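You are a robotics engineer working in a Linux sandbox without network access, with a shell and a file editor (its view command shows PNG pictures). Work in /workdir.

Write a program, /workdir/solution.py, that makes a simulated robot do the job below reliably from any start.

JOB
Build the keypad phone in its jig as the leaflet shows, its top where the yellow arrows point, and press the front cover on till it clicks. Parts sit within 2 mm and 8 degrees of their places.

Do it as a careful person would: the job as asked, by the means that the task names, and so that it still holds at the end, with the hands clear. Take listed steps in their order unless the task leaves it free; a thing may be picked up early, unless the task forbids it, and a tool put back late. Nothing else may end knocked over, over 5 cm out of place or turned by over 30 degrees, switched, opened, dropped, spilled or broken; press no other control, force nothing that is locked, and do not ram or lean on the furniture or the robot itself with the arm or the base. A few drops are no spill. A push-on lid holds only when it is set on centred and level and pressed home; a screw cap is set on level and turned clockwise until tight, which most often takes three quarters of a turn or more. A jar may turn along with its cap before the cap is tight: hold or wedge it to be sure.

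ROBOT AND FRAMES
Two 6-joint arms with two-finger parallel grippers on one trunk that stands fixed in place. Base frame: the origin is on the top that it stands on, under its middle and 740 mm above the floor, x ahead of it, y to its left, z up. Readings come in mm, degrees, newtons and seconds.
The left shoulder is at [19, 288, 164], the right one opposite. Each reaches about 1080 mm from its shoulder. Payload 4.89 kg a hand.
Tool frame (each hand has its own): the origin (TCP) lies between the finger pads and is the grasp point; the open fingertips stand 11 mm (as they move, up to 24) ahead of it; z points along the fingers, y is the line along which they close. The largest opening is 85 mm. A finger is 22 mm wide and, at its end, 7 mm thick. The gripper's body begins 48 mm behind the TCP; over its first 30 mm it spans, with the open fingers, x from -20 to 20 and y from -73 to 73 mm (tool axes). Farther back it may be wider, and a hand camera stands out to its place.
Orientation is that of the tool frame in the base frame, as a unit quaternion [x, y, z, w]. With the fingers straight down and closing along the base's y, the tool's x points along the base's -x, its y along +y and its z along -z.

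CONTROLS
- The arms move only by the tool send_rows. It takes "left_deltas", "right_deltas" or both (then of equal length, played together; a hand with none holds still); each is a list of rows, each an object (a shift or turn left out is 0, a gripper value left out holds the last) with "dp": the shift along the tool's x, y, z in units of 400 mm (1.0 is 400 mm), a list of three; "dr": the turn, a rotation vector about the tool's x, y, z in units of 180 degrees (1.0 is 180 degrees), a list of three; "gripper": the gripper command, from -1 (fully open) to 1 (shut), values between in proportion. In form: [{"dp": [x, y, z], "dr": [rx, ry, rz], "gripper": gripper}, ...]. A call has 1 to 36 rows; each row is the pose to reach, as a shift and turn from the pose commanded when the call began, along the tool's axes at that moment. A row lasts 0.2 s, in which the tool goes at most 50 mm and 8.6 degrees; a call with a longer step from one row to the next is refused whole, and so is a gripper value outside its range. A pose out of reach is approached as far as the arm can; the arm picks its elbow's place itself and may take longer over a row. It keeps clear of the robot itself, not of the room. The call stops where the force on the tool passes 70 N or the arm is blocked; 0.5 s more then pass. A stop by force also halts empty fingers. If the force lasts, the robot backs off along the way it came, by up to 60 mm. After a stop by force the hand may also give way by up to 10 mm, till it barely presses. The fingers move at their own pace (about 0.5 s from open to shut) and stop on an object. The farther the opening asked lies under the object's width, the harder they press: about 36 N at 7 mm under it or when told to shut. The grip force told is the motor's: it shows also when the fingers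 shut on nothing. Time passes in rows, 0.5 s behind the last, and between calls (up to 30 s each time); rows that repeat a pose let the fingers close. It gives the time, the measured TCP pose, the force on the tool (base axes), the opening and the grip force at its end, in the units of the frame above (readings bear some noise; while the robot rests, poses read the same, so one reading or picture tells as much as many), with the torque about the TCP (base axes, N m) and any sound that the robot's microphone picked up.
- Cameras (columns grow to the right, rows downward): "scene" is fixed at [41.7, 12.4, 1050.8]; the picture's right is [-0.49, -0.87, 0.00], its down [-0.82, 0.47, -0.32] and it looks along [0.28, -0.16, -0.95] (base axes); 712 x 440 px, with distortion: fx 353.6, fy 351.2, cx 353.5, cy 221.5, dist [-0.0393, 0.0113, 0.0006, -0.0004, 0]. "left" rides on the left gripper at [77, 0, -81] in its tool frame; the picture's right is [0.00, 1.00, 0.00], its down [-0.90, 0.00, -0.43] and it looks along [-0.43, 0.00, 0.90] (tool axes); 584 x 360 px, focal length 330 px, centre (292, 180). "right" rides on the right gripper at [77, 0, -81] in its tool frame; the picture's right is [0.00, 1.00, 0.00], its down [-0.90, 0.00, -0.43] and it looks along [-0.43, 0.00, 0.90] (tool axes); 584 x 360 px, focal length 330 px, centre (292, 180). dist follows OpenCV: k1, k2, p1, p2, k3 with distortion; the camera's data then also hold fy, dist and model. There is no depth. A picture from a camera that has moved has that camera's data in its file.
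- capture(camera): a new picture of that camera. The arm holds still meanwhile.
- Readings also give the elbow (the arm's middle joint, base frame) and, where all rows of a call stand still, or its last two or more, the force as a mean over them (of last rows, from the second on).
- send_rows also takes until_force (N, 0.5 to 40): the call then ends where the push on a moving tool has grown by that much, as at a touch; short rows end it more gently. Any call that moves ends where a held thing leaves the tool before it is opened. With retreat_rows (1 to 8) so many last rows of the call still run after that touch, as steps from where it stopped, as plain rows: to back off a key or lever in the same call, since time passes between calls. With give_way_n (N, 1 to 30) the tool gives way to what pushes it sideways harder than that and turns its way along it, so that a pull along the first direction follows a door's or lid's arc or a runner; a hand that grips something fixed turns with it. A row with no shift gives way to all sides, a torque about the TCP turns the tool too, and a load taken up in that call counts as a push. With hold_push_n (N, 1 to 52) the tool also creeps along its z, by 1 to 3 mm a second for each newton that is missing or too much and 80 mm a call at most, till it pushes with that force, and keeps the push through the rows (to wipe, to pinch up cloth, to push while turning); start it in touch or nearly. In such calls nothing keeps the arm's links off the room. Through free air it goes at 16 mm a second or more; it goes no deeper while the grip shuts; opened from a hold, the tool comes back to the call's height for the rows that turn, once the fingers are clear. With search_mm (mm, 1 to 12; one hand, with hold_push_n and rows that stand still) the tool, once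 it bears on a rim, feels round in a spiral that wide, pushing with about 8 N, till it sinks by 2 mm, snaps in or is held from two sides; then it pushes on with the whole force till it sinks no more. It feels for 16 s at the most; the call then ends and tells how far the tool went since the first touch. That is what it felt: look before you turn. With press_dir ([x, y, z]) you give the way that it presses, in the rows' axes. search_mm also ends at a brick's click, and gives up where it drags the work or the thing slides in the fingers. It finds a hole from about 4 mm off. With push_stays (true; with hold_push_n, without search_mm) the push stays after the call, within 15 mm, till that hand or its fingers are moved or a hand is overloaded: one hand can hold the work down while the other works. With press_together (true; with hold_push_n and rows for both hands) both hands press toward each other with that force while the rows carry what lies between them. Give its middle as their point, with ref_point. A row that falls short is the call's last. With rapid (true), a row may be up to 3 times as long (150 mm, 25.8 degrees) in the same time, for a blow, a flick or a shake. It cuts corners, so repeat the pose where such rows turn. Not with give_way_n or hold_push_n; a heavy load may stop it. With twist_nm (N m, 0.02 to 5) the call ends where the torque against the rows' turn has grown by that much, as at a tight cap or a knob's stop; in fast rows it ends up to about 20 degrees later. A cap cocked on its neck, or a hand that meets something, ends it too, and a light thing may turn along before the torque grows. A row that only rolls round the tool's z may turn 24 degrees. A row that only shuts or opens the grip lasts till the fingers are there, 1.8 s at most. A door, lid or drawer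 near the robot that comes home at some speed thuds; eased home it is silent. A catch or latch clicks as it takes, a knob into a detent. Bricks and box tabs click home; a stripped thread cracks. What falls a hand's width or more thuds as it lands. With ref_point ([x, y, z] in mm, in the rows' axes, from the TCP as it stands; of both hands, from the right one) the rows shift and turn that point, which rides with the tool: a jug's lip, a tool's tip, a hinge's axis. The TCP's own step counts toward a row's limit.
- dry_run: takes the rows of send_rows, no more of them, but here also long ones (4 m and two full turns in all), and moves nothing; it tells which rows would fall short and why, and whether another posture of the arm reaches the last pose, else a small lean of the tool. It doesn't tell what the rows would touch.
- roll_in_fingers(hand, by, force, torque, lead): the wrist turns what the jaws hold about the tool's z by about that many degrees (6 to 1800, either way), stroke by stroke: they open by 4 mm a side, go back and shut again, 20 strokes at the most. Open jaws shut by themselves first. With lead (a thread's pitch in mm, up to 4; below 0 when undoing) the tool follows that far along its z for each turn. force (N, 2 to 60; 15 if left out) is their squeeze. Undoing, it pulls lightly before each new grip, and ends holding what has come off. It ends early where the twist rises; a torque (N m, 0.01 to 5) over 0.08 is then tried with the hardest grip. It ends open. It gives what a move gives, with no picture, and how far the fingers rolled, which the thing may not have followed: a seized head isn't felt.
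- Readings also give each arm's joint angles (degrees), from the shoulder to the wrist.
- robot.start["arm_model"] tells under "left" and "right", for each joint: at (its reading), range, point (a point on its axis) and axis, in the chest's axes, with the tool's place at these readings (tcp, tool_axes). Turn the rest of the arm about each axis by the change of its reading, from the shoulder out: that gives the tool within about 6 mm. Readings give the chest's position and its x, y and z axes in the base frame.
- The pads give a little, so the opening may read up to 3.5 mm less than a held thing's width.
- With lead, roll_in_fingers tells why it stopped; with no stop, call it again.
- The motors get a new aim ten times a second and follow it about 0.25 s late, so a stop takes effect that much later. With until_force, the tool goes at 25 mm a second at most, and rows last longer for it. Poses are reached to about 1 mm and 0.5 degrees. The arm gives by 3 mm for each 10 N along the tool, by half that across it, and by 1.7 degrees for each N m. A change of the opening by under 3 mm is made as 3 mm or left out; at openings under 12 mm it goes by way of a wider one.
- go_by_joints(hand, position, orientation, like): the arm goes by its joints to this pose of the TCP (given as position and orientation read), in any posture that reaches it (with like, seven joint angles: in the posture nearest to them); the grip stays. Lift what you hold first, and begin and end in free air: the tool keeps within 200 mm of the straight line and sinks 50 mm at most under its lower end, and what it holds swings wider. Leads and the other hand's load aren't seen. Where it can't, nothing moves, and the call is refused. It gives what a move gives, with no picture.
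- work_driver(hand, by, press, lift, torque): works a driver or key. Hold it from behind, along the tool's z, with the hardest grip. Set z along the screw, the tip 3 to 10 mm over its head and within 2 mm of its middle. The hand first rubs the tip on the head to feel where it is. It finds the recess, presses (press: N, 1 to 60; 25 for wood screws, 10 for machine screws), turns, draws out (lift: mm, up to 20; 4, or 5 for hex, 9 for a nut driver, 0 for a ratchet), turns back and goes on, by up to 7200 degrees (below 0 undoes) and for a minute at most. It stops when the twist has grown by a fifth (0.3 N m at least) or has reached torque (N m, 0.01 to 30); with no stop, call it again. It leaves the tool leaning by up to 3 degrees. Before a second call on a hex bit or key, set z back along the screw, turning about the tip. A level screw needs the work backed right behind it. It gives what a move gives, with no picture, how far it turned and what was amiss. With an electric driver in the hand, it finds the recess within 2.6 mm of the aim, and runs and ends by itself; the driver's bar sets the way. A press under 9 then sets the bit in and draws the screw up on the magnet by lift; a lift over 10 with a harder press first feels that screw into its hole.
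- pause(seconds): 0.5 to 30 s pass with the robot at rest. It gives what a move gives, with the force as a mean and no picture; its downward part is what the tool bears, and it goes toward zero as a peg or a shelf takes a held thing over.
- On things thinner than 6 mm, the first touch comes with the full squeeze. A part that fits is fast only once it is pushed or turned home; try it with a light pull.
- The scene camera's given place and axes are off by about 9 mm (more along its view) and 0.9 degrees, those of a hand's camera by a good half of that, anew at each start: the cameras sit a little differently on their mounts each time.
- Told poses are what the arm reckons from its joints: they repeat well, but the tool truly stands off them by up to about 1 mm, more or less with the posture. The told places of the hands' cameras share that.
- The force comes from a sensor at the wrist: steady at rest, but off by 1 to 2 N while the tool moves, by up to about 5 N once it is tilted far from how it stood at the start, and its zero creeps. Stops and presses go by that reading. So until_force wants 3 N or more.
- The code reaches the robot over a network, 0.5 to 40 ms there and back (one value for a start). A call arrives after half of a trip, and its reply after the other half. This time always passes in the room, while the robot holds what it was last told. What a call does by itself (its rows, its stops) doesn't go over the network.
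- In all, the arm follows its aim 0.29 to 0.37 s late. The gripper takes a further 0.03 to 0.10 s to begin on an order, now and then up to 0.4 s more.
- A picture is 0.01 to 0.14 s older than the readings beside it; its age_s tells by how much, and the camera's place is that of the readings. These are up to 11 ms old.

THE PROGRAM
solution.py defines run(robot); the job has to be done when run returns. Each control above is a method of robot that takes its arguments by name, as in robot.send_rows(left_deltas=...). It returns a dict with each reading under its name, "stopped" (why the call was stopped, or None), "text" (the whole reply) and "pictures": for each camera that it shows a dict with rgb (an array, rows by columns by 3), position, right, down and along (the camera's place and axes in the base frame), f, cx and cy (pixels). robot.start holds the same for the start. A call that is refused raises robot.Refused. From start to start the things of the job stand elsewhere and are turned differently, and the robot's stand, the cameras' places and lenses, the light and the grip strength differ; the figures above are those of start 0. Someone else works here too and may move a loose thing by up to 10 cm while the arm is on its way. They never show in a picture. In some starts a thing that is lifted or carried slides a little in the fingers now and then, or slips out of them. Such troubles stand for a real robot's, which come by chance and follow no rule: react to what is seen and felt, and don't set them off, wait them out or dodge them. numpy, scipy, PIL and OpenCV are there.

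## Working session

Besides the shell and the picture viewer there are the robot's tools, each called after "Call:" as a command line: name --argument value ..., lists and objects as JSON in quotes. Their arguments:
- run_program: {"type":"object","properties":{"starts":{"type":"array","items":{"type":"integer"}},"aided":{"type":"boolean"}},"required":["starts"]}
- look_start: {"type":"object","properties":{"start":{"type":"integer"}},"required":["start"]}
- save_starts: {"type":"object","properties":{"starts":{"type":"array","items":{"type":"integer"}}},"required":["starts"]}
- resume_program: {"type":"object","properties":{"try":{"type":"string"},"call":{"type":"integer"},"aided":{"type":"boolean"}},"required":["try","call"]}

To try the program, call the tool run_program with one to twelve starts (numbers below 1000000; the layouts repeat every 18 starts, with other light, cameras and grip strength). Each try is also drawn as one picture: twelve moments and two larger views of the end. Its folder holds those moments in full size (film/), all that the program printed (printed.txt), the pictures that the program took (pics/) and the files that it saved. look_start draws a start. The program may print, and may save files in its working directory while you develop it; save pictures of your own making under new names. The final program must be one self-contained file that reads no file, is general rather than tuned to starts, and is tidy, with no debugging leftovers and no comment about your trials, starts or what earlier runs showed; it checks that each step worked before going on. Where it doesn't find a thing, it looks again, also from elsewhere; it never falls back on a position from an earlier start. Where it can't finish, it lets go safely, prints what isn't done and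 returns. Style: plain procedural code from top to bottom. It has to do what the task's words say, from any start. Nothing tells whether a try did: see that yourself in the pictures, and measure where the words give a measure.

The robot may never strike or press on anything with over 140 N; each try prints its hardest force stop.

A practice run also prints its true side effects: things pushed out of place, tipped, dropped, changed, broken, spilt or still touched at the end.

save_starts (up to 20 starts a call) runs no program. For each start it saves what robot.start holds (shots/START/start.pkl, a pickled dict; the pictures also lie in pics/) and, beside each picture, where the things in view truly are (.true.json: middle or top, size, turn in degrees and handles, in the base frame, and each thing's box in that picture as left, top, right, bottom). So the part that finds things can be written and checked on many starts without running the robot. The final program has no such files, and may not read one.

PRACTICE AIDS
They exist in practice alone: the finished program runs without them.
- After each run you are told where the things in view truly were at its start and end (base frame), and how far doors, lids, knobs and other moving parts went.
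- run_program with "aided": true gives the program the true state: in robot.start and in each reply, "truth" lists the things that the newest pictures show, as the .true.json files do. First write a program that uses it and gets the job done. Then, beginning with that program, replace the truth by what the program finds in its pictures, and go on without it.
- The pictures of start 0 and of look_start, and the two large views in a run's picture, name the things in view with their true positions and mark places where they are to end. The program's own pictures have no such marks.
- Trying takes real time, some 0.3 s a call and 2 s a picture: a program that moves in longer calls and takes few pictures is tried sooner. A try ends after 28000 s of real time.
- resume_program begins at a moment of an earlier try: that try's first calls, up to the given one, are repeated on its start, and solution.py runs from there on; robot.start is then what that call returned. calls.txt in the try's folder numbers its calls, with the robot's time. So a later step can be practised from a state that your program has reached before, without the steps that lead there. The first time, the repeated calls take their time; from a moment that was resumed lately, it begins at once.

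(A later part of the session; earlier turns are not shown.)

```bash
cd /workdir && cat src/g_handle.py
```

```text
# ---------------------------------------------------------------- handling parts

STEEP = 64  # At this lean the gripper's body still clears the parts on their pedestals.
THIN = 4.5  # A box counts as thin if it is so many times as long as high.


def width_of(name, grip):
    return MODELS[name]["size"][1 - round(grip[0] / 90) % 2]


def is_direct(name, grip):
    """Whether the part can be seated with this grip."""
    return grip[1] == 0 and (grip[0] - PARTS[name]["grip_yaw"]) % 180 == 0


def fingers_at(place, grip, opening):
    """The hand's pose with its fingertips at this place; of a leaning hand, the pads' lower corners."""
    yaw, lean = grip
    return nudge(frame(*place, yaw), [0, 0, 0, 0, lean, 0]) @ frame(-11 * np.sign(lean), 0, tip_length(opening))


def depth_of(name, grip):
    """How far below the part's top the fingertips go."""
    part = PARTS[name]
    return part["depth"] if is_direct(name, grip) else max(min(part["height"] - 0.5, 4.5), part["depth"])


def gripping(name, grip, along=0.0):
    """The hand's pose in the part's frame for a grip, which is a yaw and a lean, so far along the pads."""
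    at = PARTS[name]["grip_at"] if is_direct(name, grip) else (0, 0)
    place = transform(frame(*at, PARTS[name]["height"] - depth_of(name, grip), grip[0]), [along, 0, 0])
    return fingers_at(place, grip, width_of(name, grip) - 1)


def relief():
    """The heights of the jig and of what is fitted in it, in cells of half a millimetre about its middle."""
    layers = [(np.eye(4), rect(0, 0, 180, 113, 8, None)), (np.eye(4), rect(0, 0, 136, 62, BLOCK_TOP + 1, None))]
    for name in ORDER:
        if name in placed:
            layers.append((placed[name], (MODELS[name]["outline"], PARTS[name]["height"])))
            layers += [(placed[name], patch) for patch in SHELL_INSIDE if name == "rear shell"]
    heights = np.zeros((400, 400), np.float32)
    for pose, (outline, z, *_) in layers:
        corners = transform(pose, np.c_[outline, np.full(len(outline), z)])
        cv2.fillPoly(heights, [np.round(2 * corners[:, :2] + 200).astype(np.int32)], corners[0, 2])
    return heights


def hindrance(hand, name, pose, grip, heights):
    """For places along the pads: how far above their goal the jig and what is in it would stop the fingers."""
    width, alongs = width_of(name, grip), (0, 2.5, -2.5) if grip[1] else (0, 7, -7)
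    skin = [(x, 0) for x in range(-11, 12, 2)] + list(product((-11, 11), (1, 2, 4, 7)))
    skin = [(x, side * (width / 2 + y), z - tip_length(width - 1)) for x, z in skin for y in (1, 4, 7, 9.5) for side in (-1, 1)]
    stops = {}
    for along in alongs:
        points = transform(np.linalg.inv(jig_poses[hand]) @ pose @ gripping(name, grip, along), skin)
        tops = sample(heights, 2 * points[None, :, :2] + 200, cv2.INTER_NEAREST)[0]
        stops[along] = max((tops - points[:, 2]).max(), 0.5)
    return stops


def toward_jig(hand, pose, distance):
    way = (jig_poses.get(hand, pose) - pose)[:2, 3]
    return shifted(pose, *way * distance / max(np.linalg.norm(way), 50))


def reach_for(robot, hand, name, pose):
    """Brings the hand over the part for the best grip that the arm can reach, and returns that grip. A good grip is
    upright, square to the part, unhindered and unlike those that have missed. Leaning pads fit into narrower gaps."""
    heights, missed = relief(), [] if is_large(name) else working["missed"]

    def cost(grip):
        yaw, lean = grip
        skew = 0 if is_round(name) else abs(wrap(yaw, 90))
        repeats = sum(np.exp(-(wrap(yaw - old[0], 180) / 40) ** 2 - ((lean - old[1]) / 30) ** 2) for old in missed)
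        stop = 0 if is_large(name) else min(hindrance(hand, name, pose, grip, heights).values())
        return (20 * near_leaflet(pose @ gripping(name, grip), width_of(name, grip) + 9) + stop + 2 * repeats
                + (lean / 60) ** 2 + 0.02 * skew + 0.03 * (not is_direct(name, (yaw, 0))))

    turns = range(0, 360, 30 if is_round(name) else 90)
    grips = [(PARTS[name]["grip_yaw"] + turn, lean) for lean in (0, 15, -15, 30, -30, 45, 60) for turn in turns]
    if not is_round(name) and not is_large(name):
        grips += [(yaw + skew, lean) for yaw, lean in grips if abs(lean) in (30, 45) for skew in (20, -20)]
    grips = sorted((grip for grip in grips if width_of(name, grip) < 70), key=cost)
    opening = width_of(name, grips[0]) + 9
    set_jaws(robot, hand, opening)  # How near the hand may come to the robot's own body depends on its opening.
    for margin, grip in product((8, 3, 0, -2, -4, -6), grips):
        goal = toward_jig(hand, pose @ gripping(name, grip), max(-margin, 0))
        if go_over(robot, hand, goal, opening, max(margin, 0)):
            return grip
    raise Trouble(f"the {name} is out of reach")


def untilted(hand, goal):
    """The goal, but with the slight tilt that the hand has now: correcting that would shift the fingers."""
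    pose = frame(yaw=wrap(yaw_of(goal) - yaw_of(hand_pose(hand)))) @ hand_pose(hand)
    pose[:3, 3] = goal[:3, 3]
    return pose


def off_side(hand, goal, amount, height):
    """A pose over the goal and a little to one side, round the arm's base."""
    out = goal[:2, 3] - arm_base(hand)
    aside = np.array([-out[1], out[0]]) / np.linalg.norm(out) * amount
    return shifted(goal, *aside, height) @ frame(yaw=-0.5 * amount)


def over(hand, goal):
    return hand_pose(hand)[2, 3] - goal[2, 3]


def lower(robot, hand, goal, clear):
    """Lines the hand up at the height clear over the goal, always from off_side so that the joints' play
    stays taken up, then comes straight down till it is there or touches something."""
    miss = np.zeros(2)
    for allowed in np.arange(0.28, 0.5, 0.02):
        aim = shifted(goal, *0.5 * miss)  # Each miss is partly chance, so only half of it is made up for.
        way = off_side(hand, aim, 1.5, clear + 4), shifted(aim, z=clear)
        if not move(robot, hand, *[untilted(hand, pose) for pose in way], hold=2, until_force=5):
            return
        miss = (hand_pose(hand) - goal)[:2, 3]
        if np.linalg.norm(miss) < allowed:
            break
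    for _ in range(3):
        down = shifted(hand_pose(hand), z=-max(over(hand, goal), 0.6))
        if not move(robot, hand, down, pace=3, hold=2, until_force=5) or over(hand, goal) < 0.35:
            return


def set_jaws(robot, hand, opening):
    send(robot, hand, [hand_pose(hand)] * 3, opening)
    return readings[hand + "_opening"]


def rise(robot, hand, z, **options):
    """Lifts the hand to the height z; on a slant if the robot's own body is in the way."""
    goal = at_height(hand_pose(hand), max(z, hand_pose(hand)[2, 3]))
    done = move(robot, hand, goal, **options)
    return move(robot, hand, toward_jig(hand, goal, 12), **options) if done and "out of reach" in readings["text"] else done


def let_go(robot, hand):
    """Opens the jaws just enough, so as to touch nothing beside the part, and lifts the hand."""
    set_jaws(robot, hand, readings[hand + "_opening"] + 3.3)
    rise(robot, hand, hand_pose(hand)[2, 3] + 12, pace=5)


def grasp(robot, hand, width, leeway=2.0):
    """Shuts the jaws in two steps, so as not to kick a light part away. Lets go unless they meet this width."""
    set_jaws(robot, hand, width + 1.5)
    caught = abs(set_jaws(robot, hand, width - 5) - width) < leeway and holds(hand) and not readings["stopped"]
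    if not caught:
        let_go(robot, hand)
    return caught


def feeling(name, grip):
    """The hand's pose in the part's frame, and its opening, with both fingertips on the part's top."""
    opening = width_of(name, grip) - 12 if width_of(name, grip) > 20 else 0
    at = PARTS[name]["feel_at"] if is_direct(name, grip) else (0, 0)
    return fingers_at((*at, PARTS[name]["height"]), grip, opening), opening


def feel_top(robot, hand, name, pose, grip):
    """Sets the fingertips on the part. Returns how much higher it lies than the pose says, or None if none is met."""
    tips, opening = feeling(name, grip)
    goal = pose @ tips
    if np.abs(step_between(hand_pose(hand), goal) * [1, 1, 0, 1, 1, 1]).max() > 12:
        go_over(robot, hand, shifted(goal, z=12), opening, 0)
    if (move(robot, hand, shifted(goal, z=10), opening=opening, hold=3, until_force=8)
            and move(robot, hand, untilted(hand, shifted(goal, z=4)), pace=3, hold=1, until_force=5)):
        if move(robot, hand, at_height(hand_pose(hand), goal[2, 3] - 4.5), pace=0.8, until_force=4):
            return None
    return over(hand, goal)


def straddle(robot, hand, name, pose, grip):
    """Sets the open fingers down on both sides of the part, and returns how far along it, or None. Where they land
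    on a neighbour, they try again nearer together and farther along. After a miss they go as deep as they can and
    make do with less, and on a large part they begin elsewhere."""
    width, misses = width_of(name, grip), len(working["missed"])
    stops = hindrance(hand, name, pose, grip, relief())
    alongs, leeway = sorted(stops, key=stops.get), depth_of(name, grip) - (1.0 if misses else 2.0)
    if is_large(name):
        alongs, leeway = np.roll((0, 35, -35, 20, -20, 45, -45), -misses).tolist(), 2.3
    for along in alongs:
        goal = pose @ gripping(name, grip, along)
        if (along == alongs[0] == 0 and not is_over_phone(hand, pose)) or go_over(robot, hand, goal, width + 4.5, 0):
            lower(robot, hand, goal, max(5, depth_of(name, grip) + 1))
            if misses and over(hand, goal) < depth_of(name, grip) + 1.5:
                set_jaws(robot, hand, width + 1.5)
                move(robot, hand, at_height(hand_pose(hand), goal[2, 3] - 3), pace=1.5, until_force=4)
            if over(hand, goal) < max(leeway, 1.7):
                return along
    return None


def pick(robot, hand, name, pose, grip):
    """Takes hold of the part. Returns its pose in the hand's frame, or None if it wasn't caught."""
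    model, width = MODELS[name], width_of(name, grip)
    higher = feel_top(robot, hand, name, pose, grip)
    if higher is None:
        return None
    pose = shifted(pose, z=higher if higher < 2.5 else 0)
    rise(robot, hand, hand_pose(hand)[2, 3] + 6)
    move(robot, hand, off_side(hand, pose @ gripping(name, grip), 2.4, 14), opening=width + 9, hold=3, until_force=10)
    if name in ORDER:
        view = take_view(robot, hand)
        seen = refine([view], model, pose, FLAT, (6, 4, 2.5, 1.5))
        if quality(view, model, seen) > 0.15:
            pose = turned_like(name, seen, yaw_of(pose))
        elif not working["missed"]:
            return None
    along = straddle(robot, hand, name, pose, grip)
    awkward = not is_large(name) and (name not in ORDER or working["missed"] or is_over_phone(hand, pose))
    if along is None or not grasp(robot, hand, width, 4.0 if awkward else 2.0):
        return None
    # The pads square and centre the part; only its place along them is as it was seen.
    aim = gripping(name, grip, along)
    return np.linalg.inv(nudge(aim, step_between(pose @ aim, hand_pose(hand)) * [1, 0, 1, 0, 1, 0]))


def drag(robot, hand, name, pose, turn):
    """Draws the part a little way, with the shut fingertips on its top or in a recess: uphill, but for this turn."""
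    recess = next((other["seat"] for other in PARTS.values() if other["rests_on"] == name), np.eye(4))
    goal = fingers_at(transform(pose, [*recess[:2, 3], PARTS[name]["height"]]), (yaw_of(hand_pose(hand)), 0), 0)
    way = transform(frame(yaw=np.degrees(np.arctan2(-pose[1, 2], -pose[0, 2])) + turn), [3, 0, 0])
    if go_over(robot, hand, goal, 0, 0) and move(robot, hand, shifted(goal, z=8), until_force=5):
        move(robot, hand, shifted(goal, z=-5), pace=1, until_force=4)
        for _ in range(11 if is_large(name) else 4):
            move(robot, hand, shifted(hand_pose(hand), *way), pace=1, hold_push_n=3)
            if np.linalg.norm(readings[hand + "_force"][:2]) > 7:
                break


def take(robot, hand, name, pose):
    """Returns a grip and the part's pose in the hand, which is None after a miss. After every fourth miss
    the part is drawn away from whatever hinders the fingers."""
    grip = reach_for(robot, hand, name, pose)
    held = pick(robot, hand, name, pose, grip)
    working["missed"] = working["missed"] + [grip] if held is None else []
    rounds, rest = divmod(len(working["missed"]), 4)
    if rounds and not rest:
        drag(robot, hand, name, pose, 136 * (rounds - 1))
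    return grip, held


def has_slid(name, held, before, after):
    """Whether the held part has moved so far in the fingers, between two views, that it would miss its seat."""
    model = MODELS[name]
    face = model["face"][in_sight(before, model, before["pose"] @ held, model["face"])]
    shading, looks = np.c_[face[:, :2], np.ones(len(face))], []
    for view, slides in ((before, np.zeros(1)), (after, np.arange(-5, 5.1, 0.25))):
        places = transform(view["pose"], transform(held, face) + np.outer(slides, [1, 0, 0])[:, None])
        look = log_colour(sample(cv2.GaussianBlur(view["rgb"], (0, 0), 0.6), project(view, places)))
        look -= 0.6 * look.mean(2, keepdims=True)
        look = (look - shading @ (np.linalg.pinv(shading) @ look)).reshape(len(slides), -1)
        looks.append(look / np.linalg.norm(look, axis=1, keepdims=True))
    match = looks[1] @ looks[0][0]
    working["slide"] = slides[match.argmax()], match.max()
    return abs(slides[match.argmax()]) > 2.5 or match.max() < 0.5


def carry(robot, hand, name, held, target):
    """Brings the held part over the target, high enough to clear the phone. Returns False if it was lost.
    A large part travels end first, so that it can't fall into a gap where the fingers couldn't get at it."""
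    z = seat_of(hand, name)[2, 3] + (17 if is_large(name) else 14)
    way = [off_side(hand, at_height(target, z) @ np.linalg.inv(held), 2.4, 0)]
    if not rise(robot, hand, way[0][2, 3], pace=12):
        return False
    ends = (hand_pose(hand) @ held)[:2, 3], target[:2, 3]
    if is_large(name) and np.linalg.norm(ends[1] - ends[0]) > 25:
        end_first = [frame(*end, z, yaw_of(held) - SIDE[hand] * 90) @ np.linalg.inv(held) for end in ends]
        if reachable(robot, hand, *end_first, *way):
            way = end_first + way
    return move(robot, hand, *way, pace=25, hold=2)


def set_down(robot, hand):
    """Lowers what the hand holds till it rests on something, and lets go."""
    move(robot, hand, at_height(hand_pose(hand), 15), pace=2, until_force=5)
    let_go(robot, hand)


def put_aside(robot, hand, name, held, place):
    """Sets the part down at a free place, if the hand still has it. Returns where it should lie now."""
    if holds(hand):
        yaw = yaw_of(place) + yaw_of(held) if is_large(name) else yaw_of(hand_pose(hand) @ held)
        for turn in (0, 45, -45, 90, -90, 135, -135, 180, 0):
            target = frame(*place[:3, 3], yaw + turn)
            goal = target @ np.linalg.inv(held)
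            if is_large(name) or not near_leaflet(goal, 30) and reachable(robot, hand, shifted(goal, z=25), goal):
                break
        carry(robot, hand, name, held, target)
    if holds(hand):
        set_down(robot, hand)
    below = hand_pose(hand) @ held
    return frame(*below[:2, 3], seat_of(hand, name)[2, 3] if is_over_phone(hand, below) else PEDESTAL, yaw_of(below))


def corner_grip(length, width, height):
    """The hand's pose in a box's frame to hold it near the pads' front corner, leaning back by so much that the
    box is past its balance once the hand leans forward steeply; a thin box then falls right over."""
    lean = max(1, (103 if length > THIN * height else np.degrees(np.arctan2(length, height)) + 12) - STEEP)
    behind = min((0.5 * height - 0.4) / np.tan(np.radians(lean)), 21 - length / 2)
    return fingers_at((-behind, 0, 0.5), (0, -lean), width - 1)


def tip_over(robot, hand, pose, size, place, quarters):
    """Turns a box by quarter turns: each time the hand lifts it, leans over and lets it drop onto its front
    face, at the place. Between the turns the open fingers stay round it, so that a disc can't roll away."""
    length, width, height = size
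    for yaw in (70, 80, 60, 90, 50, 100, 40, 110):
        target = frame(*place, -SIDE[hand] * yaw)
        steep = target @ fingers_at((-2, 0, 1), (0, STEEP), width - 1)
        if not near_leaflet(steep, width) and reachable(robot, hand, shifted(steep, z=15), steep):
            break
    else:
        raise Trouble("there is no room to turn a part over")
    for goal in (pose @ corner_grip(*size), pose @ frame(yaw=180) @ corner_grip(*size)):
        if go_over(robot, hand, goal, width + 9):
            break
    else:
        raise Trouble("a toppled part is out of reach")
    lower(robot, hand, goal, height + 3)
    for quarter in range(quarters):
        if quarter:
            way = [target @ fingers_at((0, 0, 2), (0, lean), width - 1) for lean in (50, 35, 20)]
            move(robot, hand, *way, target @ corner_grip(height, width, length), hold=2)
        if not (grasp(robot, hand, width) and rise(robot, hand, hand_pose(hand)[2, 3] + 18, pace=6)
                and move(robot, hand, shifted(steep, z=12), hold=2)):
            break
        move(robot, hand, steep, pace=2, hold=2, until_force=5)
        set_jaws(robot, hand, width + 3)
        set_jaws(robot, hand, width + 9)
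    if holds(hand):
        set_down(robot, hand)
    rise(robot, hand, 68, pace=12)


def press_home(robot, hand, name, pose, allowed):
    """Presses lightly on the part and, if it lies high beside its seat, strokes it there. Returns whether it has sunk in."""
    seat, grip, proud = seat_of(hand, name), (PARTS[name]["grip_yaw"], 0), PARTS[name]["proud"]
    if abs(wrap(yaw_of(hand_pose(hand)) - yaw_of(seat) - grip[0])) > 135:
        grip = grip[0] + 180, 0
    pose = frame(*pose[:2, 3], seat[2, 3], yaw_of(pose))
    higher = feel_top(robot, hand, name, pose, grip)
    way = (seat - pose)[:2, 3]
    if higher is not None and allowed < higher - proud < 6 and way.any():
        beyond = shifted(seat @ feeling(name, grip)[0], *1.5 * way / np.linalg.norm(way))
        move(robot, hand, hand_pose(hand), hold=3, hold_push_n=3)
        move(robot, hand, untilted(hand, at_height(beyond, hand_pose(hand)[2, 3])), pace=0.5, hold=3, hold_push_n=3)
        rise(robot, hand, hand_pose(hand)[2, 3] + 6)
        higher = feel_top(robot, hand, name, seat, grip)
    rise(robot, hand, hand_pose(hand)[2, 3] + 6)
    return higher is not None and -1.3 < higher < proud + allowed
```

```bash
cd /workdir && cat src/h_job.py; cat dev/dbg.py; cat dev/st.py
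```

```text
# ---------------------------------------------------------------- the job

spares = {}  # Where each part first lay, and each hand's first part: these places are free afterward.


def look_at_support(robot, hand, name):
    """Measures anew where the part lies that this one goes onto; it has some play in its own seat."""
    support = PARTS[name]["rests_on"]
    if support == "jig" or name == "front cover":
        return
    view = look_from(robot, hand, at_height(seat_of(hand, name), 80) @ frame(yaw=PARTS[name]["grip_yaw"]))
    if view:
        middle, play = frame(z=placed[support][2, 3]), 0.7 if support == "rear shell" else 1.4
        pose = refine([view], MODELS[support], jig_poses[hand] @ middle, [1, 1, 0, 0, 0, 1], (3, 2, 1.5))
        placed[support] = nudge(middle, step_between(jig_poses[hand] @ middle, pose).clip(-play, play))


def note_placed(hand, name, pose):
    part, size = PARTS[name], MODELS[name]["size"]
    pose = frame(*pose[:2, 3], seat_of(hand, name)[2, 3], yaw_of(pose))
    placed[name] = np.linalg.inv(jig_poses[hand]) @ pose
    if part["rests_on"] in MODELS:
        MODELS[part["rests_on"]]["solids"].append(transform(part["seat"], [[*-size / 2 - 1, -1], [*size / 2 + 1, part["height"]]]))


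def lies_near(hand, name, pose, distance, angle):
    error = step_between(seat_of(hand, name), turned_like(name, pose, yaw_of(seat_of(hand, name))))
    return np.linalg.norm(error[:2]) < distance and abs(error[5]) < angle


def put_in_seat(robot, hand, name, pose):
    """Picks the part up and brings it to its seat. It goes to a free place instead if the grip doesn't suit the seat,
    if it slides, or if the parts under it want a look. Returns where it should be now, and whether that is its seat."""
    grip, held = take(robot, hand, name, pose)
    if held is None:
        return pose, False
    first_view, seat = take_view(robot, hand), seat_of(hand, name)
    ready = not (is_over_phone(hand, pose) and uncovered_parts()) if is_large(name) else tilt_of(pose) < 6
    x, y, deeper = (held @ gripping(name, grip))[:3, 3]
    if ready and is_direct(name, grip) and holds(hand, width_of(name, grip) + 0.5) and np.hypot(x, y) < 3 and deeper < 0.9:
        if carry(robot, hand, name, held, seat) and not has_slid(name, held, first_view, take_view(robot, hand)):
            lower(robot, hand, shifted(seat @ np.linalg.inv(held), z=-0.2), 5)
            if holds(hand, width_of(name, grip)):
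                let_go(robot, hand)
                return seat, True
    spare = spares[name] if is_large(name) else spares.get(hand, spares["rear shell"])
    return put_aside(robot, hand, name, held, spare), False


def turn_over(robot, posture, pose):
    """Takes one step toward setting a toppled part upright: to the shell's free pedestal, or there by quarter
    turns. Returns where it should lie now."""
    hand, bench = working["hand"], spares["rear shell"]
    bench_hand = "right" if bench[1, 3] > jig_poses[hand][1, 3] else "left"
    if np.linalg.norm((pose - bench)[:2, 3]) > 12 or tilt_of(pose) > 30:
        _, held = take(robot, hand, posture, pose)
        pose = pose if held is None else put_aside(robot, hand, posture, held, bench)
    elif hand == bench_hand:
        pose = turned_like(posture, frame(*pose[:3, 3], yaw_of(pose)), -SIDE[hand] * 70)
        higher, size = feel_top(robot, hand, posture, pose, (0, 0)), extents(posture)
        if higher is not None:
            pose = shifted(pose, z=higher)
            if size[0] < THIN * size[2] < size[1]:  # Only end over end does such a part fall right over.
                pose, size = pose @ frame(yaw=90), size[[1, 0, 2]]
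            tip_over(robot, hand, pose, size, (*bench[:2, 3], pose[2, 3]), 2 if is_round(posture) else 1)
            pose = at_height(bench, pose[2, 3])
    if np.linalg.norm((pose - bench)[:2, 3]) <= 12:
        use_hand(robot, bench_hand)
    return pose


def is_still_seated(robot, hand, name):
    pose = examine(robot, hand, name, seat_of(hand, name))
    return pose is not None and lies_near(hand, name, pose, 2.2, 10) and (pose - seat_of(hand, name))[2, 3] < 1.5


def mend(robot):
    """Sets back any fitted parts that the work beside or on top of them has pushed out of their seats."""
    hand = working["hand"]
    for _ in range(6):
        name = next((name for name in uncovered_parts() if not is_still_seated(robot, hand, name)), None)
        if name is None:
            return
        del placed[name]
        fit_part(robot, name, seat_of(hand, name))
        use_hand(robot, hand)


def look_again(robot, name, shape, guess):
    """The part's shape and pose, sought first where it should be; toppled, too, if that is how it last lay
    and the phone isn't so near that its edges could be taken for it."""
    hand = working["hand"]
    pose = examine(robot, hand, name, guess)
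    if pose is not None:
        return name, pose
    if shape != name and not is_over_phone(hand, guess, 20):
        score, shape, pose = examine_toppled(robot, hand, name, middle_of(shape, guess))
        if score > 0.5:
            return shape, pose
    return find(robot, name, guess)


def fit_part(robot, name, last_pose=None):
    """Finds the part and sets it into its seat; whatever goes wrong on the way, it goes on from a new look.
    Returns whether it has stirred among the fitted parts."""
    look_at_support(robot, working["hand"], name)
    hand = working["hand"]
    shape, pose = find(robot, name, last_pose)
    if last_pose is None:
        spares[name] = pose
        spares.setdefault(working["hand"], pose)
        if PARTS[shape]["alike"] == 360:
            working["kit_yaw"] = yaw_of(pose)
    strokes, stirred, working["missed"] = 0, False, []
    allowed = 0.5  # How much higher than reckoned it may feel; this grows as trying again changes nothing.
    for attempt in range(40):
        if hand != working["hand"] or not attempt:
            overviews[working["hand"]][1:] = [overview(robot, working["hand"])]
        if hand != working["hand"] or strokes:
            hand = working["hand"]
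            look_at_support(robot, hand, name)
        if is_over_phone(hand, pose):
            stirred = True
        elif stirred and is_large(name):
            stirred = False
            mend(robot)
        if shape != name:
            guess, sunk = turn_over(robot, shape, pose), False
        elif lies_near(hand, name, pose, 5, 20) and strokes < 2:
            guess, sunk = seat_of(hand, name), press_home(robot, hand, name, pose, allowed)
            strokes, allowed = strokes + 1, allowed + 0.05
        else:
            guess, in_seat = put_in_seat(robot, hand, name, pose)
            sunk = in_seat and press_home(robot, hand, name, guess, allowed)
            strokes = 0
        shape, pose = look_again(robot, name, shape, guess)
        if sunk and shape == name and hand == working["hand"] and lies_near(hand, name, pose, 1.9, 9):
            note_placed(hand, name, pose)
            return stirred
    raise Trouble(f"the {name} could not be seated")


def has_clicked():
    heard = " ".join(sounds)
    return max(heard.rfind("snap"), heard.rfind("click")) > heard.rfind("pop")


def press_cover(robot):
    """Presses on the cover's two long sides, beside the keys, ever harder till it clicks and stays down."""
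    hand, name = working["hand"], "front cover"
    sounds.clear()
    for force in (14, 20, 27, 35, 45, None):
        higher = feel_top(robot, hand, name, seat_of(hand, name), (0, 0))
        home = has_clicked() and higher is not None and higher < 0.8
        if force and higher is not None and not home:
            move(robot, hand, hand_pose(hand), hold=12, hold_push_n=force)
        rise(robot, hand, hand_pose(hand)[2, 3] + 8, pace=1)
        if home and has_clicked():
            return
    raise Trouble("the front cover did not click home")


def run(robot):
    readings.update(robot.start)
    try:
        for hand in SIDE:
            use_hand(robot, hand)
            calibrate(robot, hand)
            surveys[hand] = survey(robot, hand, -SIDE[hand])
        for name in ORDER:
            if fit_part(robot, name) and not is_large(name):
                mend(robot)
        press_cover(robot)
        print("The phone is built and its cover has clicked home.")
    except (Trouble, robot.Refused) as trouble:
        print(f"Not finished: {trouble}. Still to be fitted: {[name for name in ORDER if name not in placed]}")
    hand = working["hand"]
    if hand:
        if holds(hand):
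            set_down(robot, hand)
        rise(robot, hand, 150)


# ======== practice footer
import pickle
np.set_printoptions(precision=2,suppress=True,linewidth=200)
_LOG=open('log.txt','w'); _print=print
def print(*a,**k):
    _print(*a,file=_LOG,flush=True)
    if str(a[0]).startswith(('Not fin','The phone','TROUBLE','SUMMARY')): _print(*a)
_N=[0]; _TAG=['']; _CALLS=[0]; _TRUTH={}; _SEEN={}
TN={'rear shell':'rear shell','battery':'flat battery','loudspeaker':'round loudspeaker','camera':'square camera','torch':'torch lamp','headphone socket':'headphone socket','charging socket':'charging socket','motor':'vibration motor','main board':'main board','display':'display','earpiece':'earpiece','call key strip':'call key strip','keypad':'number keypad','front cover':'front cover'}
def _ps(T):
    if isinstance(T,np.ndarray) and T.shape==(4,4): return '<%.2f %.2f %.2f | %.1f t%.1f>'%(*T[:3,3],yaw_of(T),tilt_of(T))
    if isinstance(T,(tuple,list)): return '('+', '.join(_ps(t) for t in T)+')'
    if isinstance(T,float): return '%.2f'%T
    return str(T)
def _tr(name):
    t=_TRUTH.get(TN.get(name.split(' on its')[0]))
    return '' if not t else f" TRUE {t['centre']} {wrap(t['yaw']+90):.0f} t{t['tilt']} z{t['foot_top_z']}"
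class _Proxy:
    def __init__(s,r): s.r=r; s.start=r.start; s.Refused=r.Refused
    def __getattr__(s,k):
        def f(**kw):
            _CALLS[0]+=1
            r=getattr(s.r,k)(**kw)
            if k=='capture':
                hand=kw['camera']; _TRUTH.clear(); _TRUTH.update({t['name']:t for t in r.get('truth') or []}); _SEEN.update(_TRUTH)
                pickle.dump({'pic':r['pictures'][hand],'hand':hand,'r':{k:v for k,v in readings.items() if k not in('pictures','arm_model','text','truth')},'truth':r.get('truth'),'mount':mounts.get(hand)},open(f'v{_N[0]:03d}_{_TAG[0]}.pkl','wb')); _N[0]+=1
            elif k!='dry_run':
                _TRUTH.update({t['name']:t for t in r.get('truth') or []}); _SEEN.update(_TRUTH)
                extra={a:b for a,b in r.items() if a not in('text','pictures','truth','time','head pan, tilt') and b and not a.startswith(('stopped in','stops so','hardest press')) and not a.startswith(('left_','right_','chest')) and 'allow a turn' not in a}
                if 'changed by as much' in str(extra.get('stopped')): extra.pop('stopped')
                if extra: print(f'      ! call {_CALLS[0]}',{a:str(b)[:75] for a,b in extra.items()},_ps([np.array(r[h+'_position']) for h in SIDE if h+'_deltas' in kw]),[r[h+'_force'] for h in SIDE if h+'_deltas' in kw])
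            return r
        return f
def _wrap(fn,show):
    f=globals()[fn]
    def g(*a,**k):
        old=_TAG[0]; name=next((x for x in a if isinstance(x,str) and x in PARTS),None)
        if fn not in('lower','carry','best_fit'): _TAG[0]=fn+('-'+name.replace(' ','_') if name else '')
        n0=_N[0]; r=f(*a,**k); _TAG[0]=old
        print(f'[{_CALLS[0]} v{n0}] {fn}',show(a,r),_tr(name) if name and _N[0]>n0 else '')
        return r
    globals()[fn]=g
_wrap('calibrate',lambda a,r:(a[1],_ps(jig_poses[a[1]]),mounts[a[1]][:3,3]-TOLD_MOUNT[:3,3]))
_wrap('survey',lambda a,r:(a[1],len(r)))
_wrap('examine',lambda a,r:f'{a[2]} guess {_ps(a[3])} -> {_ps(r)}')
_wrap('examine_toppled',lambda a,r:f'{a[3]} -> {_ps(r)}')
_wrap('overview',lambda a,r:sum(v is not None for v in r))
_wrap('changed_places',lambda a,r:f'{np.round(r).tolist()}'+_tr(a[1]))
_wrap('look_where_changed',lambda a,r:_ps(r))
_wrap('reach_for',lambda a,r:_ps(r))
_wrap('look_around',lambda a,r:_ps(r))
_wrap('drag',lambda a,r:f'turn {a[4]:.0f} F {readings[a[1]+"_force"]} {_ps(hand_pose(a[1]))}'+_tr(a[2]))
_wrap('straddle',lambda a,r:f'{r} over {over(a[1],a[3]@gripping(a[2],a[4],r or 0)):.1f}')
_wrap('grasp',lambda a,r:f'{r} {readings[a[1]+"_opening"]}' )
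_wrap('tip_over',lambda a,r:_ps(r))
_wrap('turn_over',lambda a,r:_ps(r))
_wrap('set_down',lambda a,r:_ps(hand_pose(a[1])))
_wrap('best_fit',lambda a,r:_ps(r))
_wrap('pick',lambda a,r:f"{_ps(r)} opening {readings[a[1]+'_opening']} f {readings[a[1]+'_grasp_force']}")
_wrap('lower',lambda a,r:f"err {hand_pose(a[1])[:3,3]-a[2][:3,3]} yaw {wrap(yaw_of(hand_pose(a[1]))-yaw_of(a[2])):.2f} F {readings[a[1]+'_force']}")
_wrap('has_slid',lambda a,r:f"{r} {_ps(working['slide'])} opening {readings[a[2]['hand']+'_opening']} at {_ps(a[3]['pose']@a[1])}"+_tr(a[0]))
_wrap('feel_top',lambda a,r:f"{a[2]} {_ps(r)} F {readings[a[1]+'_force']}"+_tr(a[2]))
_wrap('press_home',lambda a,r:f"{a[2]} {r}")
_wrap('look_at_support',lambda a,r:_ps(placed[PARTS[a[2]]['rests_on']]))
_wrap('note_placed',lambda a,r:f"{a[1]} err {step_between(seat_of(a[0],a[1]),turned_like(a[1],a[2],0))}")
_refine=refine
def refine(views,model,pose,*a,**k):
    r=_refine(views,model,pose,*a,**k)
    if _TAG[0].startswith(('pick')):
        d=(np.linalg.inv(views[0]['pose'])@r-np.linalg.inv(views[0]['pose'])@pose)[:3,3]
        print('      refine: hand-frame shift',d[:2],'yaw %.1f'%step_between(pose,r)[5],'q %.2f'%quality(views[0],model,r))
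    return r
_wrap('fit_part',lambda a,r:f'=========== {a[1]} done')
_wrap('press_cover',lambda a,r:'')
_fit=fit_part
def fit_part(robot,name,last_pose=None):
    if last_pose is not None:
        print('      MEND',name); return _fit(robot,name,last_pose)
    if not _SAVED: pickle.dump(surveys,open('surveys.pkl','wb')); _SAVED.append(1)
    pickle.dump((mounts,jig_poses,placed,{**working,'spares':spares},_CALLS[0],name,{k:m['solids'] for k,m in MODELS.items() if k in ORDER}),open('state_'+name.replace(' ','_')+'.pkl','wb'))
    print(f'[{_CALLS[0]}] ----------- {name}')
    return _fit(robot,name)
_wrap('is_still_seated',lambda a,r:f'{a[2]} {r}')
_SAVED=[]
_run=run
def run(robot): _run(_Proxy(robot))
# statistics over logs: st.py 'runs/022*'
import sys,glob,re,collections,numpy as np
np.set_printoptions(precision=2,suppress=True,linewidth=200)
F=collections.defaultdict(list);P=collections.defaultdict(list);S=collections.defaultdict(list);E=collections.defaultdict(list);Q=collections.defaultdict(list)
for run in sorted(glob.glob(sys.argv[1])):
    L=open(run+'/log.txt').read(); ev=[]
    for m in re.finditer(r'----------- (.*?)\n(.*?)(?=\[\d+\] -----------|\Z)',L,re.S):
        n,b=m.groups(); seq=''; state='pick'
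        for l in b.split('\n'):
            k=re.match(r'\[\d+ v\d+\] (\w+) (.*)',l)
            if 'DROPPED' in l: seq+=' drop'+''.join(re.findall(r' (t\d+) ',l))
            if 'MEND' in l: seq+=' MEND('+l.split()[1]+')'
            if 'left the tool' in l: seq+=' DROP'
            elif 'stopped' in l: seq+=' STOP'
            if 'refine:' in l: Q[n].append(float(l.split()[-1]))
            if not k: continue
            f,r=k.groups()
            if f=='feel_top' and ' on its' not in r:
                nm=re.match(r'([a-z ]+?) (None|-?\d\S*)',r); v=nm[2]
                if nm[1]!=n: continue
                if v!='None' and state in('pick','press'): (P if state=='pick' else F)[n].append(float(v))
                if state!='pick' and n!='front cover' and (v=='None' or abs(float(v))>0.7 or state=='again'): seq+=' h'+v
                if state=='press': state='again'
                if n=='front cover' and state!='pick': seq+=' c'+v
            if f=='pick':
                state='press'
                if r.startswith('None'): seq+=' NOPICK'; state='pick'
            if f=='has_slid':
                x=re.match(r'(\w+) \((.*?), (.*?)\)',r); S[n].append((float(x[2]),float(x[3])))
                if x[1]=='True': seq+=f' SLID({x[2]},{float(x[3]):.2f})'
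            if f=='examine' and '-> None' in r: seq+=' unseen'
            if f=='look_around': seq+=' around'
            if f=='set_down': seq+=' aside'
            if f=='examine_toppled': seq+=' T'+''.join(re.findall(r'-> \((\S+),.* on its (\w)',r)[0]) if 'on its' in r else ' Tnone'
            if f=='changed_places': seq+=' CHG'
            if f=='survey': seq+=' survey'
            if f=='drag': seq+=' DRAG'
            if f=='tip_over': seq+=' TIP'
            if f=='reach_for':
                state='pick'; seq+=' G' if r.split()[1]=='0)' else ' G'+r.split()[1]
            if f=='note_placed': E[n].append([float(x) for x in re.search(r'\[(.*?)\]',r)[1].split()])
        if seq.strip()!='G' and not re.fullmatch(r' G c\S+',seq): ev.append(n+':'+re.sub(r'( unseen)+',lambda m:' u%d'%(len(m[0])//7),seq))
    print(run.split('/')[-1],'OK' if 'The phone is' in L else 'FAIL '+''.join(re.findall('(?:Not fin|TROUBLE).{0,60}',L)),'|',' | '.join(ev))
if len(sys.argv)>2:
    for n in S:
        f=np.array(F[n]); s=np.array(S[n]); e=np.array(E[n] or [[0]*6])
        print(f'{n:17s} pickz {np.mean(P[n]):+.2f}/{np.std(P[n]):.2f} q{min(Q[n]):.2f} seatz {np.median(f):+.2f} [{f.min():+.1f} {f.max():+.1f}] slide {np.abs(s[:,0]).max():.2f} ncc {s[:,1].min():.2f} err mean {e.mean(0)[[0,1,2,5]]} max {abs(e).max(0)[[0,1,2,5]]}')
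```

Call:
run_program --starts '[81,72,75,83]' --aided true

```text
start 81: the program ran to its end; ended at 739 s after 569 calls; force stops 0; side effects: pressed on wallx- with the arm or base; picture: runs/065_start81/film.png
truly, at the start (base frame, mm): rear shell middle [95.0, 121.0, 19.0], turned -87.0 degrees; flat battery middle [56.0, 290.0, 16.0], turned -87.0 degrees; main board middle [91.0, 201.0, 14.0], turned -87.0 degrees; display middle [141.0, -218.0, 15.0], turned -87.0 degrees; call key strip middle [145.0, -279.0, 16.0], turned -87.0 degrees; number keypad middle [216.0, -213.0, 16.0], turned -87.0 degrees; front cover middle [171.0, -136.0, 10.0], turned -87.0 degrees; leaflet middle [479.0, 104.0, 133.0], turned -84.0 degrees
truly, at the end (base frame, mm): rear shell middle [222.0, 0.0, 28.0], turned -90.0 degrees; flat battery middle [56.0, 290.0, 16.0], turned -87.0 degrees; main board middle [222.0, 1.0, 31.0], turned -90.0 degrees; display middle [140.0, -218.0, 15.0], turned -87.0 degrees; call key strip middle [98.0, 122.0, 16.0], turned 65.0 degrees; number keypad middle [215.0, -213.0, 16.0], turned -87.0 degrees; front cover middle [170.0, -136.0, 10.0], turned -86.0 degrees; parts board middle [115.0, 213.0, 7.0], turned -87.0 degrees; parts board middle [194.0, -197.0, 7.0], turned -87.0 degrees; leaflet middle [479.0, 104.0, 133.0], turned -84.0 degrees
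Not finished: the arms could not change places. Still to be fitted: ['battery', 'loudspeaker', 'camera', 'torch', 'headphone socket', 'charging socket', 'motor', 'display', 'earpiece', 'call key strip', 'keypad', 'front cover']

start 72: the program ran to its end; ended at 431 s after 354 calls; force stops 0; side effects: none; picture: runs/065_start72/film.png
truly, at the start (base frame, mm): rear shell middle [263.0, 45.0, 19.0], turned -83.0 degrees; flat battery middle [213.0, 211.0, 16.0], turned -83.0 degrees; round loudspeaker middle [274.0, 243.0, 16.0], turned -83.0 degrees; square camera middle [280.0, 199.0, 16.0], turned -83.0 degrees; torch lamp middle [352.0, 102.0, 16.0], turned -83.0 degrees; headphone socket middle [346.0, 151.0, 16.0], turned -83.0 degrees; charging socket middle [340.0, 201.0, 16.0], turned -83.0 degrees; vibration motor middle [334.0, 251.0, 16.0], turned -83.0 degrees; main board middle [254.0, 125.0, 14.0], turned -83.0 degrees; display middle [245.0, -350.0, 15.0], turned -94.0 degrees; earpiece middle [316.0, -416.0, 15.0], turned -94.0 degrees; call key strip middle [241.0, -411.0, 16.0], turned -94.0 degrees; number keypad middle [320.0, -355.0, 16.0], turned -94.0 degrees; front cover middle [285.0, -272.0, 10.0], turned -94.0 degrees; leaflet middle [590.0, -148.0, 133.0], turned -89.0 degrees; parts board middle [301.0, -335.0, 7.0], turned -94.0 degrees
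truly, at the end (base frame, mm): rear shell middle [322.0, -100.0, 28.0], turned -90.0 degrees; flat battery middle [213.0, 211.0, 16.0], turned -83.0 degrees; round loudspeaker middle [274.0, 243.0, 16.0], turned -83.0 degrees; main board middle [322.0, -100.0, 31.0], turned -90.0 degrees; call key strip middle [311.0, -100.0, 34.0], turned -90.0 degrees; front cover middle [285.0, -272.0, 10.0], turned -94.0 degrees; parts board middle [301.0, -335.0, 7.0], turned -94.0 degrees; leaflet middle [590.0, -148.0, 133.0], turned -89.0 degrees; parts board middle [277.0, 138.0, 7.0], turned -83.0 degrees
The phone is built and its cover has clicked home.

start 75: the program ran to its end; ended at 1092 s after 781 calls; force stops 0; side effects: none; picture: runs/065_start75/film.png
truly, at the start (base frame, mm): rear shell middle [210.0, 144.0, 19.0], turned -98.0 degrees; flat battery middle [203.0, 317.0, 16.0], turned -98.0 degrees; round loudspeaker middle [270.0, 333.0, 16.0], turned -98.0 degrees; main board middle [221.0, 224.0, 14.0], turned -98.0 degrees; display middle [185.0, -203.0, 15.0], turned -97.0 degrees; call key strip middle [177.0, -265.0, 16.0], turned -97.0 degrees; number keypad middle [259.0, -212.0, 16.0], turned -97.0 degrees; front cover middle [295.0, -112.0, 10.0], turned 79.0 degrees; leaflet middle [585.0, -29.0, 133.0], turned -99.0 degrees; parts board middle [241.0, -192.0, 7.0], turned -97.0 degrees
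truly, at the end (base frame, mm): rear shell middle [322.0, 0.0, 28.0], turned -90.0 degrees; round loudspeaker middle [270.0, 333.0, 16.0], turned -98.0 degrees; main board middle [322.0, 0.0, 31.0], turned -90.0 degrees; display middle [185.0, -205.0, 15.0], turned -97.0 degrees; earpiece middle [252.0, -275.0, 15.0], turned -97.0 degrees; call key strip middle [311.0, 0.0, 34.0], turned -90.0 degrees; number keypad middle [264.0, -177.0, 8.0], turned 83.0 degrees; front cover middle [295.0, -114.0, 10.0], turned 79.0 degrees; parts board middle [241.0, -194.0, 7.0], turned -97.0 degrees; leaflet middle [585.0, -29.0, 133.0], turned -99.0 degrees; parts board middle [247.0, 230.0, 7.0], turned -98.0 degrees
The phone is built and its cover has clicked home.

start 83: the program ran to its end; ended at 859 s after 637 calls; force stops 0; side effects: none; picture: runs/065_start83/film.png
truly, at the start (base frame, mm): rear shell middle [262.0, 169.0, 19.0], turned -87.0 degrees; flat battery middle [222.0, 337.0, 16.0], turned -87.0 degrees; round loudspeaker middle [286.0, 366.0, 16.0], turned -87.0 degrees; square camera middle [288.0, 321.0, 16.0], turned -87.0 degrees; torch lamp middle [354.0, 219.0, 16.0], turned -87.0 degrees; headphone socket middle [351.0, 269.0, 16.0], turned -87.0 degrees; charging socket middle [349.0, 319.0, 16.0], turned -87.0 degrees; vibration motor middle [346.0, 369.0, 16.0], turned -87.0 degrees; main board middle [257.0, 249.0, 14.0], turned -87.0 degrees; display middle [275.0, -267.0, 15.0], turned -88.0 degrees; earpiece middle [352.0, -327.0, 15.0], turned -88.0 degrees; call key strip middle [277.0, -329.0, 16.0], turned -88.0 degrees; number keypad middle [350.0, -265.0, 16.0], turned -88.0 degrees; front cover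 middle [377.0, -167.0, 10.0], turned 118.0 degrees; leaflet middle [592.0, -65.0, 133.0], turned -80.0 degrees; parts board middle [329.0, -247.0, 7.0], turned -88.0 degrees
truly, at the end (base frame, mm): rear shell middle [322.0, 0.0, 28.0], turned -90.0 degrees; flat battery middle [222.0, 337.0, 16.0], turned -87.0 degrees; round loudspeaker middle [286.0, 366.0, 16.0], turned -87.0 degrees; square camera middle [288.0, 321.0, 16.0], turned -87.0 degrees; torch lamp middle [354.0, 219.0, 16.0], turned -87.0 degrees; headphone socket middle [351.0, 269.0, 16.0], turned -87.0 degrees; charging socket middle [349.0, 319.0, 16.0], turned -87.0 degrees; vibration motor middle [346.0, 369.0, 16.0], turned -87.0 degrees; main board middle [323.0, 1.0, 31.0], turned -90.0 degrees; display middle [275.0, -267.0, 15.0], turned -88.0 degrees; earpiece middle [352.0, -327.0, 15.0], turned -88.0 degrees; call key strip middle [312.0, 1.0, 34.0], turned -90.0 degrees; number keypad middle [350.0, -265.0, 16.0], turned -88.0 degrees; front cover middle [377.0, -167.0, 10.0], turned 118.0 degrees; parts board middle [329.0, -247.0, 7.0], turned -88.0 degrees; leaflet middle [592.0, -65.0, 133.0], turned -80.0 degrees
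The phone is built and its cover has clicked home.
```

```bash
cd /workdir; python3 dev/st.py 'runs/065*'; grep -v -e 'best_fit' -e refine runs/065_start81/log.txt | sed -n '/--- call key/,$p' | cut -c1-230 | tail -70
```

```text
065_start72 OK | call key strip: dropt0 G aside G
065_start75 OK | call key strip: dropt180 u3 around survey CHG u4 T0.35s T0.62b T0.35f T0.49b survey u3 around u1 around around u1 around survey CHG u4 T0.34s T0.63b T0.34f T0.50b G aside u1 T0.72b TIP G
065_start81 FAIL Not finished: the arms could not change places. Still to be fitted: | main board: G DROP G NOPICK G DROP NOPICK G aside G | call key strip: dropt151 u4 around survey CHG u4 T0.43b T0.57b T0.44b T0.35f G-15) aside STOP
065_start83 OK | call key strip: dropt90 u1 around G h1.49 u4 around survey CHG u4 T0.77b T0.50s T0.23b T0.32f G aside u1 T0.71b TIP G
[339] ----------- call key strip
[342 v67] look_at_support <0.52 1.04 29.30 | 0.1 t0.0>  TRUE [145.0, -279.0, 16.0] 3 t0 z[13.0, 19.0]
[354 v68] examine call key strip guess <142.66 -281.47 9.83 | 3.6 t0.0> -> <145.33 -279.75 11.63 | 3.2 t0.0>  TRUE [145.0, -279.0, 16.0] 3 t0 z[13.0, 19.0]
[366 v70] overview 4 
[369 v74] look_at_support <0.21 0.71 29.30 | 0.1 t0.0>  TRUE [145.0, -279.0, 16.0] 3 t0 z[13.0, 19.0]
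[376 v75] lower err [-0.17  0.11  0.09] yaw 0.01 F [-0.6, 1.3, 1.2] 
[378 v75] grasp True 34.8 
      DROPPED  TRUE [238.0, -133.0, 16.0] 121 t151 z[4.0, 29.0]
[392 v76] examine call key strip guess <235.61 -148.35 13.00 | 0.0 t0.0> -> None  TRUE [238.0, -133.0, 16.0] 121 t151 z[4.0, 29.0]
[410 v81] examine call key strip guess <288.05 -8.69 24.61 | 99.6 t0.0> -> None  TRUE [238.0, -133.0, 16.0] 121 t151 z[4.0, 29.0]
[417 v83] examine call key strip guess <291.07 53.16 2.81 | 178.0 t0.0> -> None  TRUE [238.0, -133.0, 16.0] 121 t151 z[4.0, 29.0]
[428 v85] examine call key strip guess <271.71 29.97 25.19 | -175.6 t0.0> -> None  TRUE [238.0, -133.0, 16.0] 121 t151 z[4.0, 29.0]
[428 v78] look_around None  TRUE [238.0, -133.0, 16.0] 121 t151 z[4.0, 29.0]
[445 v88] survey ('left', 5) 
[457 v93] overview 4 
[457 v97] changed_places [[250.0, -116.0, 9.0], [230.0, -140.0, 21.0], [146.0, -261.0, 3.0], [235.0, -89.0, 36.0]] TRUE [238.0, -133.0, 16.0] 121 t151 z[4.0, 29.0] 
[464 v97] examine call key strip guess <249.51 -115.87 5.75 | 3.2 t0.0> -> None  TRUE [238.0, -133.0, 16.0] 121 t151 z[4.0, 29.0]
[472 v99] examine call key strip guess <230.01 -139.87 17.75 | 3.2 t0.0> -> None  TRUE [238.0, -133.0, 16.0] 121 t151 z[4.0, 29.0]
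[482 v101] examine call key strip guess <146.01 -261.37 -0.25 | 3.2 t0.0> -> None  TRUE [238.0, -133.0, 16.0] 121 t151 z[4.0, 29.0]
[490 v103] examine call key strip guess <234.51 -88.87 32.75 | 3.2 t0.0> -> None  TRUE [238.0, -133.0, 16.0] 121 t151 z[4.0, 29.0]
[503 v105] examine_toppled [ 249.51 -115.87    8.9 ] -> (0.43, call key strip on its back, <240.39 -132.68 16.81 | -58.5 t14.3>)  TRUE [238.0, -133.0, 16.0] 121 t151 z[4.0, 29.0]
[516 v109] examine_toppled [ 230.01 -139.87   20.9 ] -> (0.57, call key strip on its back, <237.05 -132.31 13.21 | 114.7 t27.4>)  TRUE [238.0, -133.0, 16.0] 121 t151 z[4.0, 29.0]
[530 v113] examine_toppled [ 146.01 -261.37    2.9 ] -> (0.44, call key strip on its back, <144.52 -254.05 11.20 | -0.0 t1.4>)  TRUE [238.0, -133.0, 16.0] 121 t151 z[4.0, 29.0]
[543 v117] examine_toppled [234.51 -88.87  35.9 ] -> (0.35, call key strip on its front, <233.21 -97.30 8.75 | -2.8 t29.7>)  TRUE [238.0, -133.0, 16.0] 121 t151 z[4.0, 29.0]
[543 v93] look_where_changed (call key strip on its back, <237.05 -132.31 13.21 | 114.7 t27.4>)  TRUE [238.0, -133.0, 16.0] 121 t151 z[4.0, 29.0]
[546 v121] reach_for (180, -15) 
[551 v121] feel_top call key strip on its back -0.25 F [-0.2, 0.6, 1.8] TRUE [239.0, -132.0, 16.0] 119 t154 z[4.0, 28.0] 
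[558 v121] lower err [0.95 0.23 0.33] yaw 0.10 F [0.6, 2.0, 6.4] 
[558 v121] straddle 0 over 0.3 
[560 v121] grasp True 38.4 
[560 v121] pick <-11.86 0.00 -24.51 | -180.0 t15.5> opening 38.4 f 19.3 
[567 v121] set_down <101.20 120.90 52.10 | -21.9 t15.9> 
      ! call 568 {'stopped': 'stopped in row 4 (left hand): the arm was blocked; the commanded pose is no'} ([107.6 105.8 126.5]) [[0.1, -0.5, 0.1]]
Not finished: the arms could not change places. Still to be fitted: ['battery', 'loudspeaker', 'camera', 'torch', 'headphone socket', 'charging socket', 'motor', 'display', 'earpiece', 'call key strip', 'keypad', 'front cover']
```

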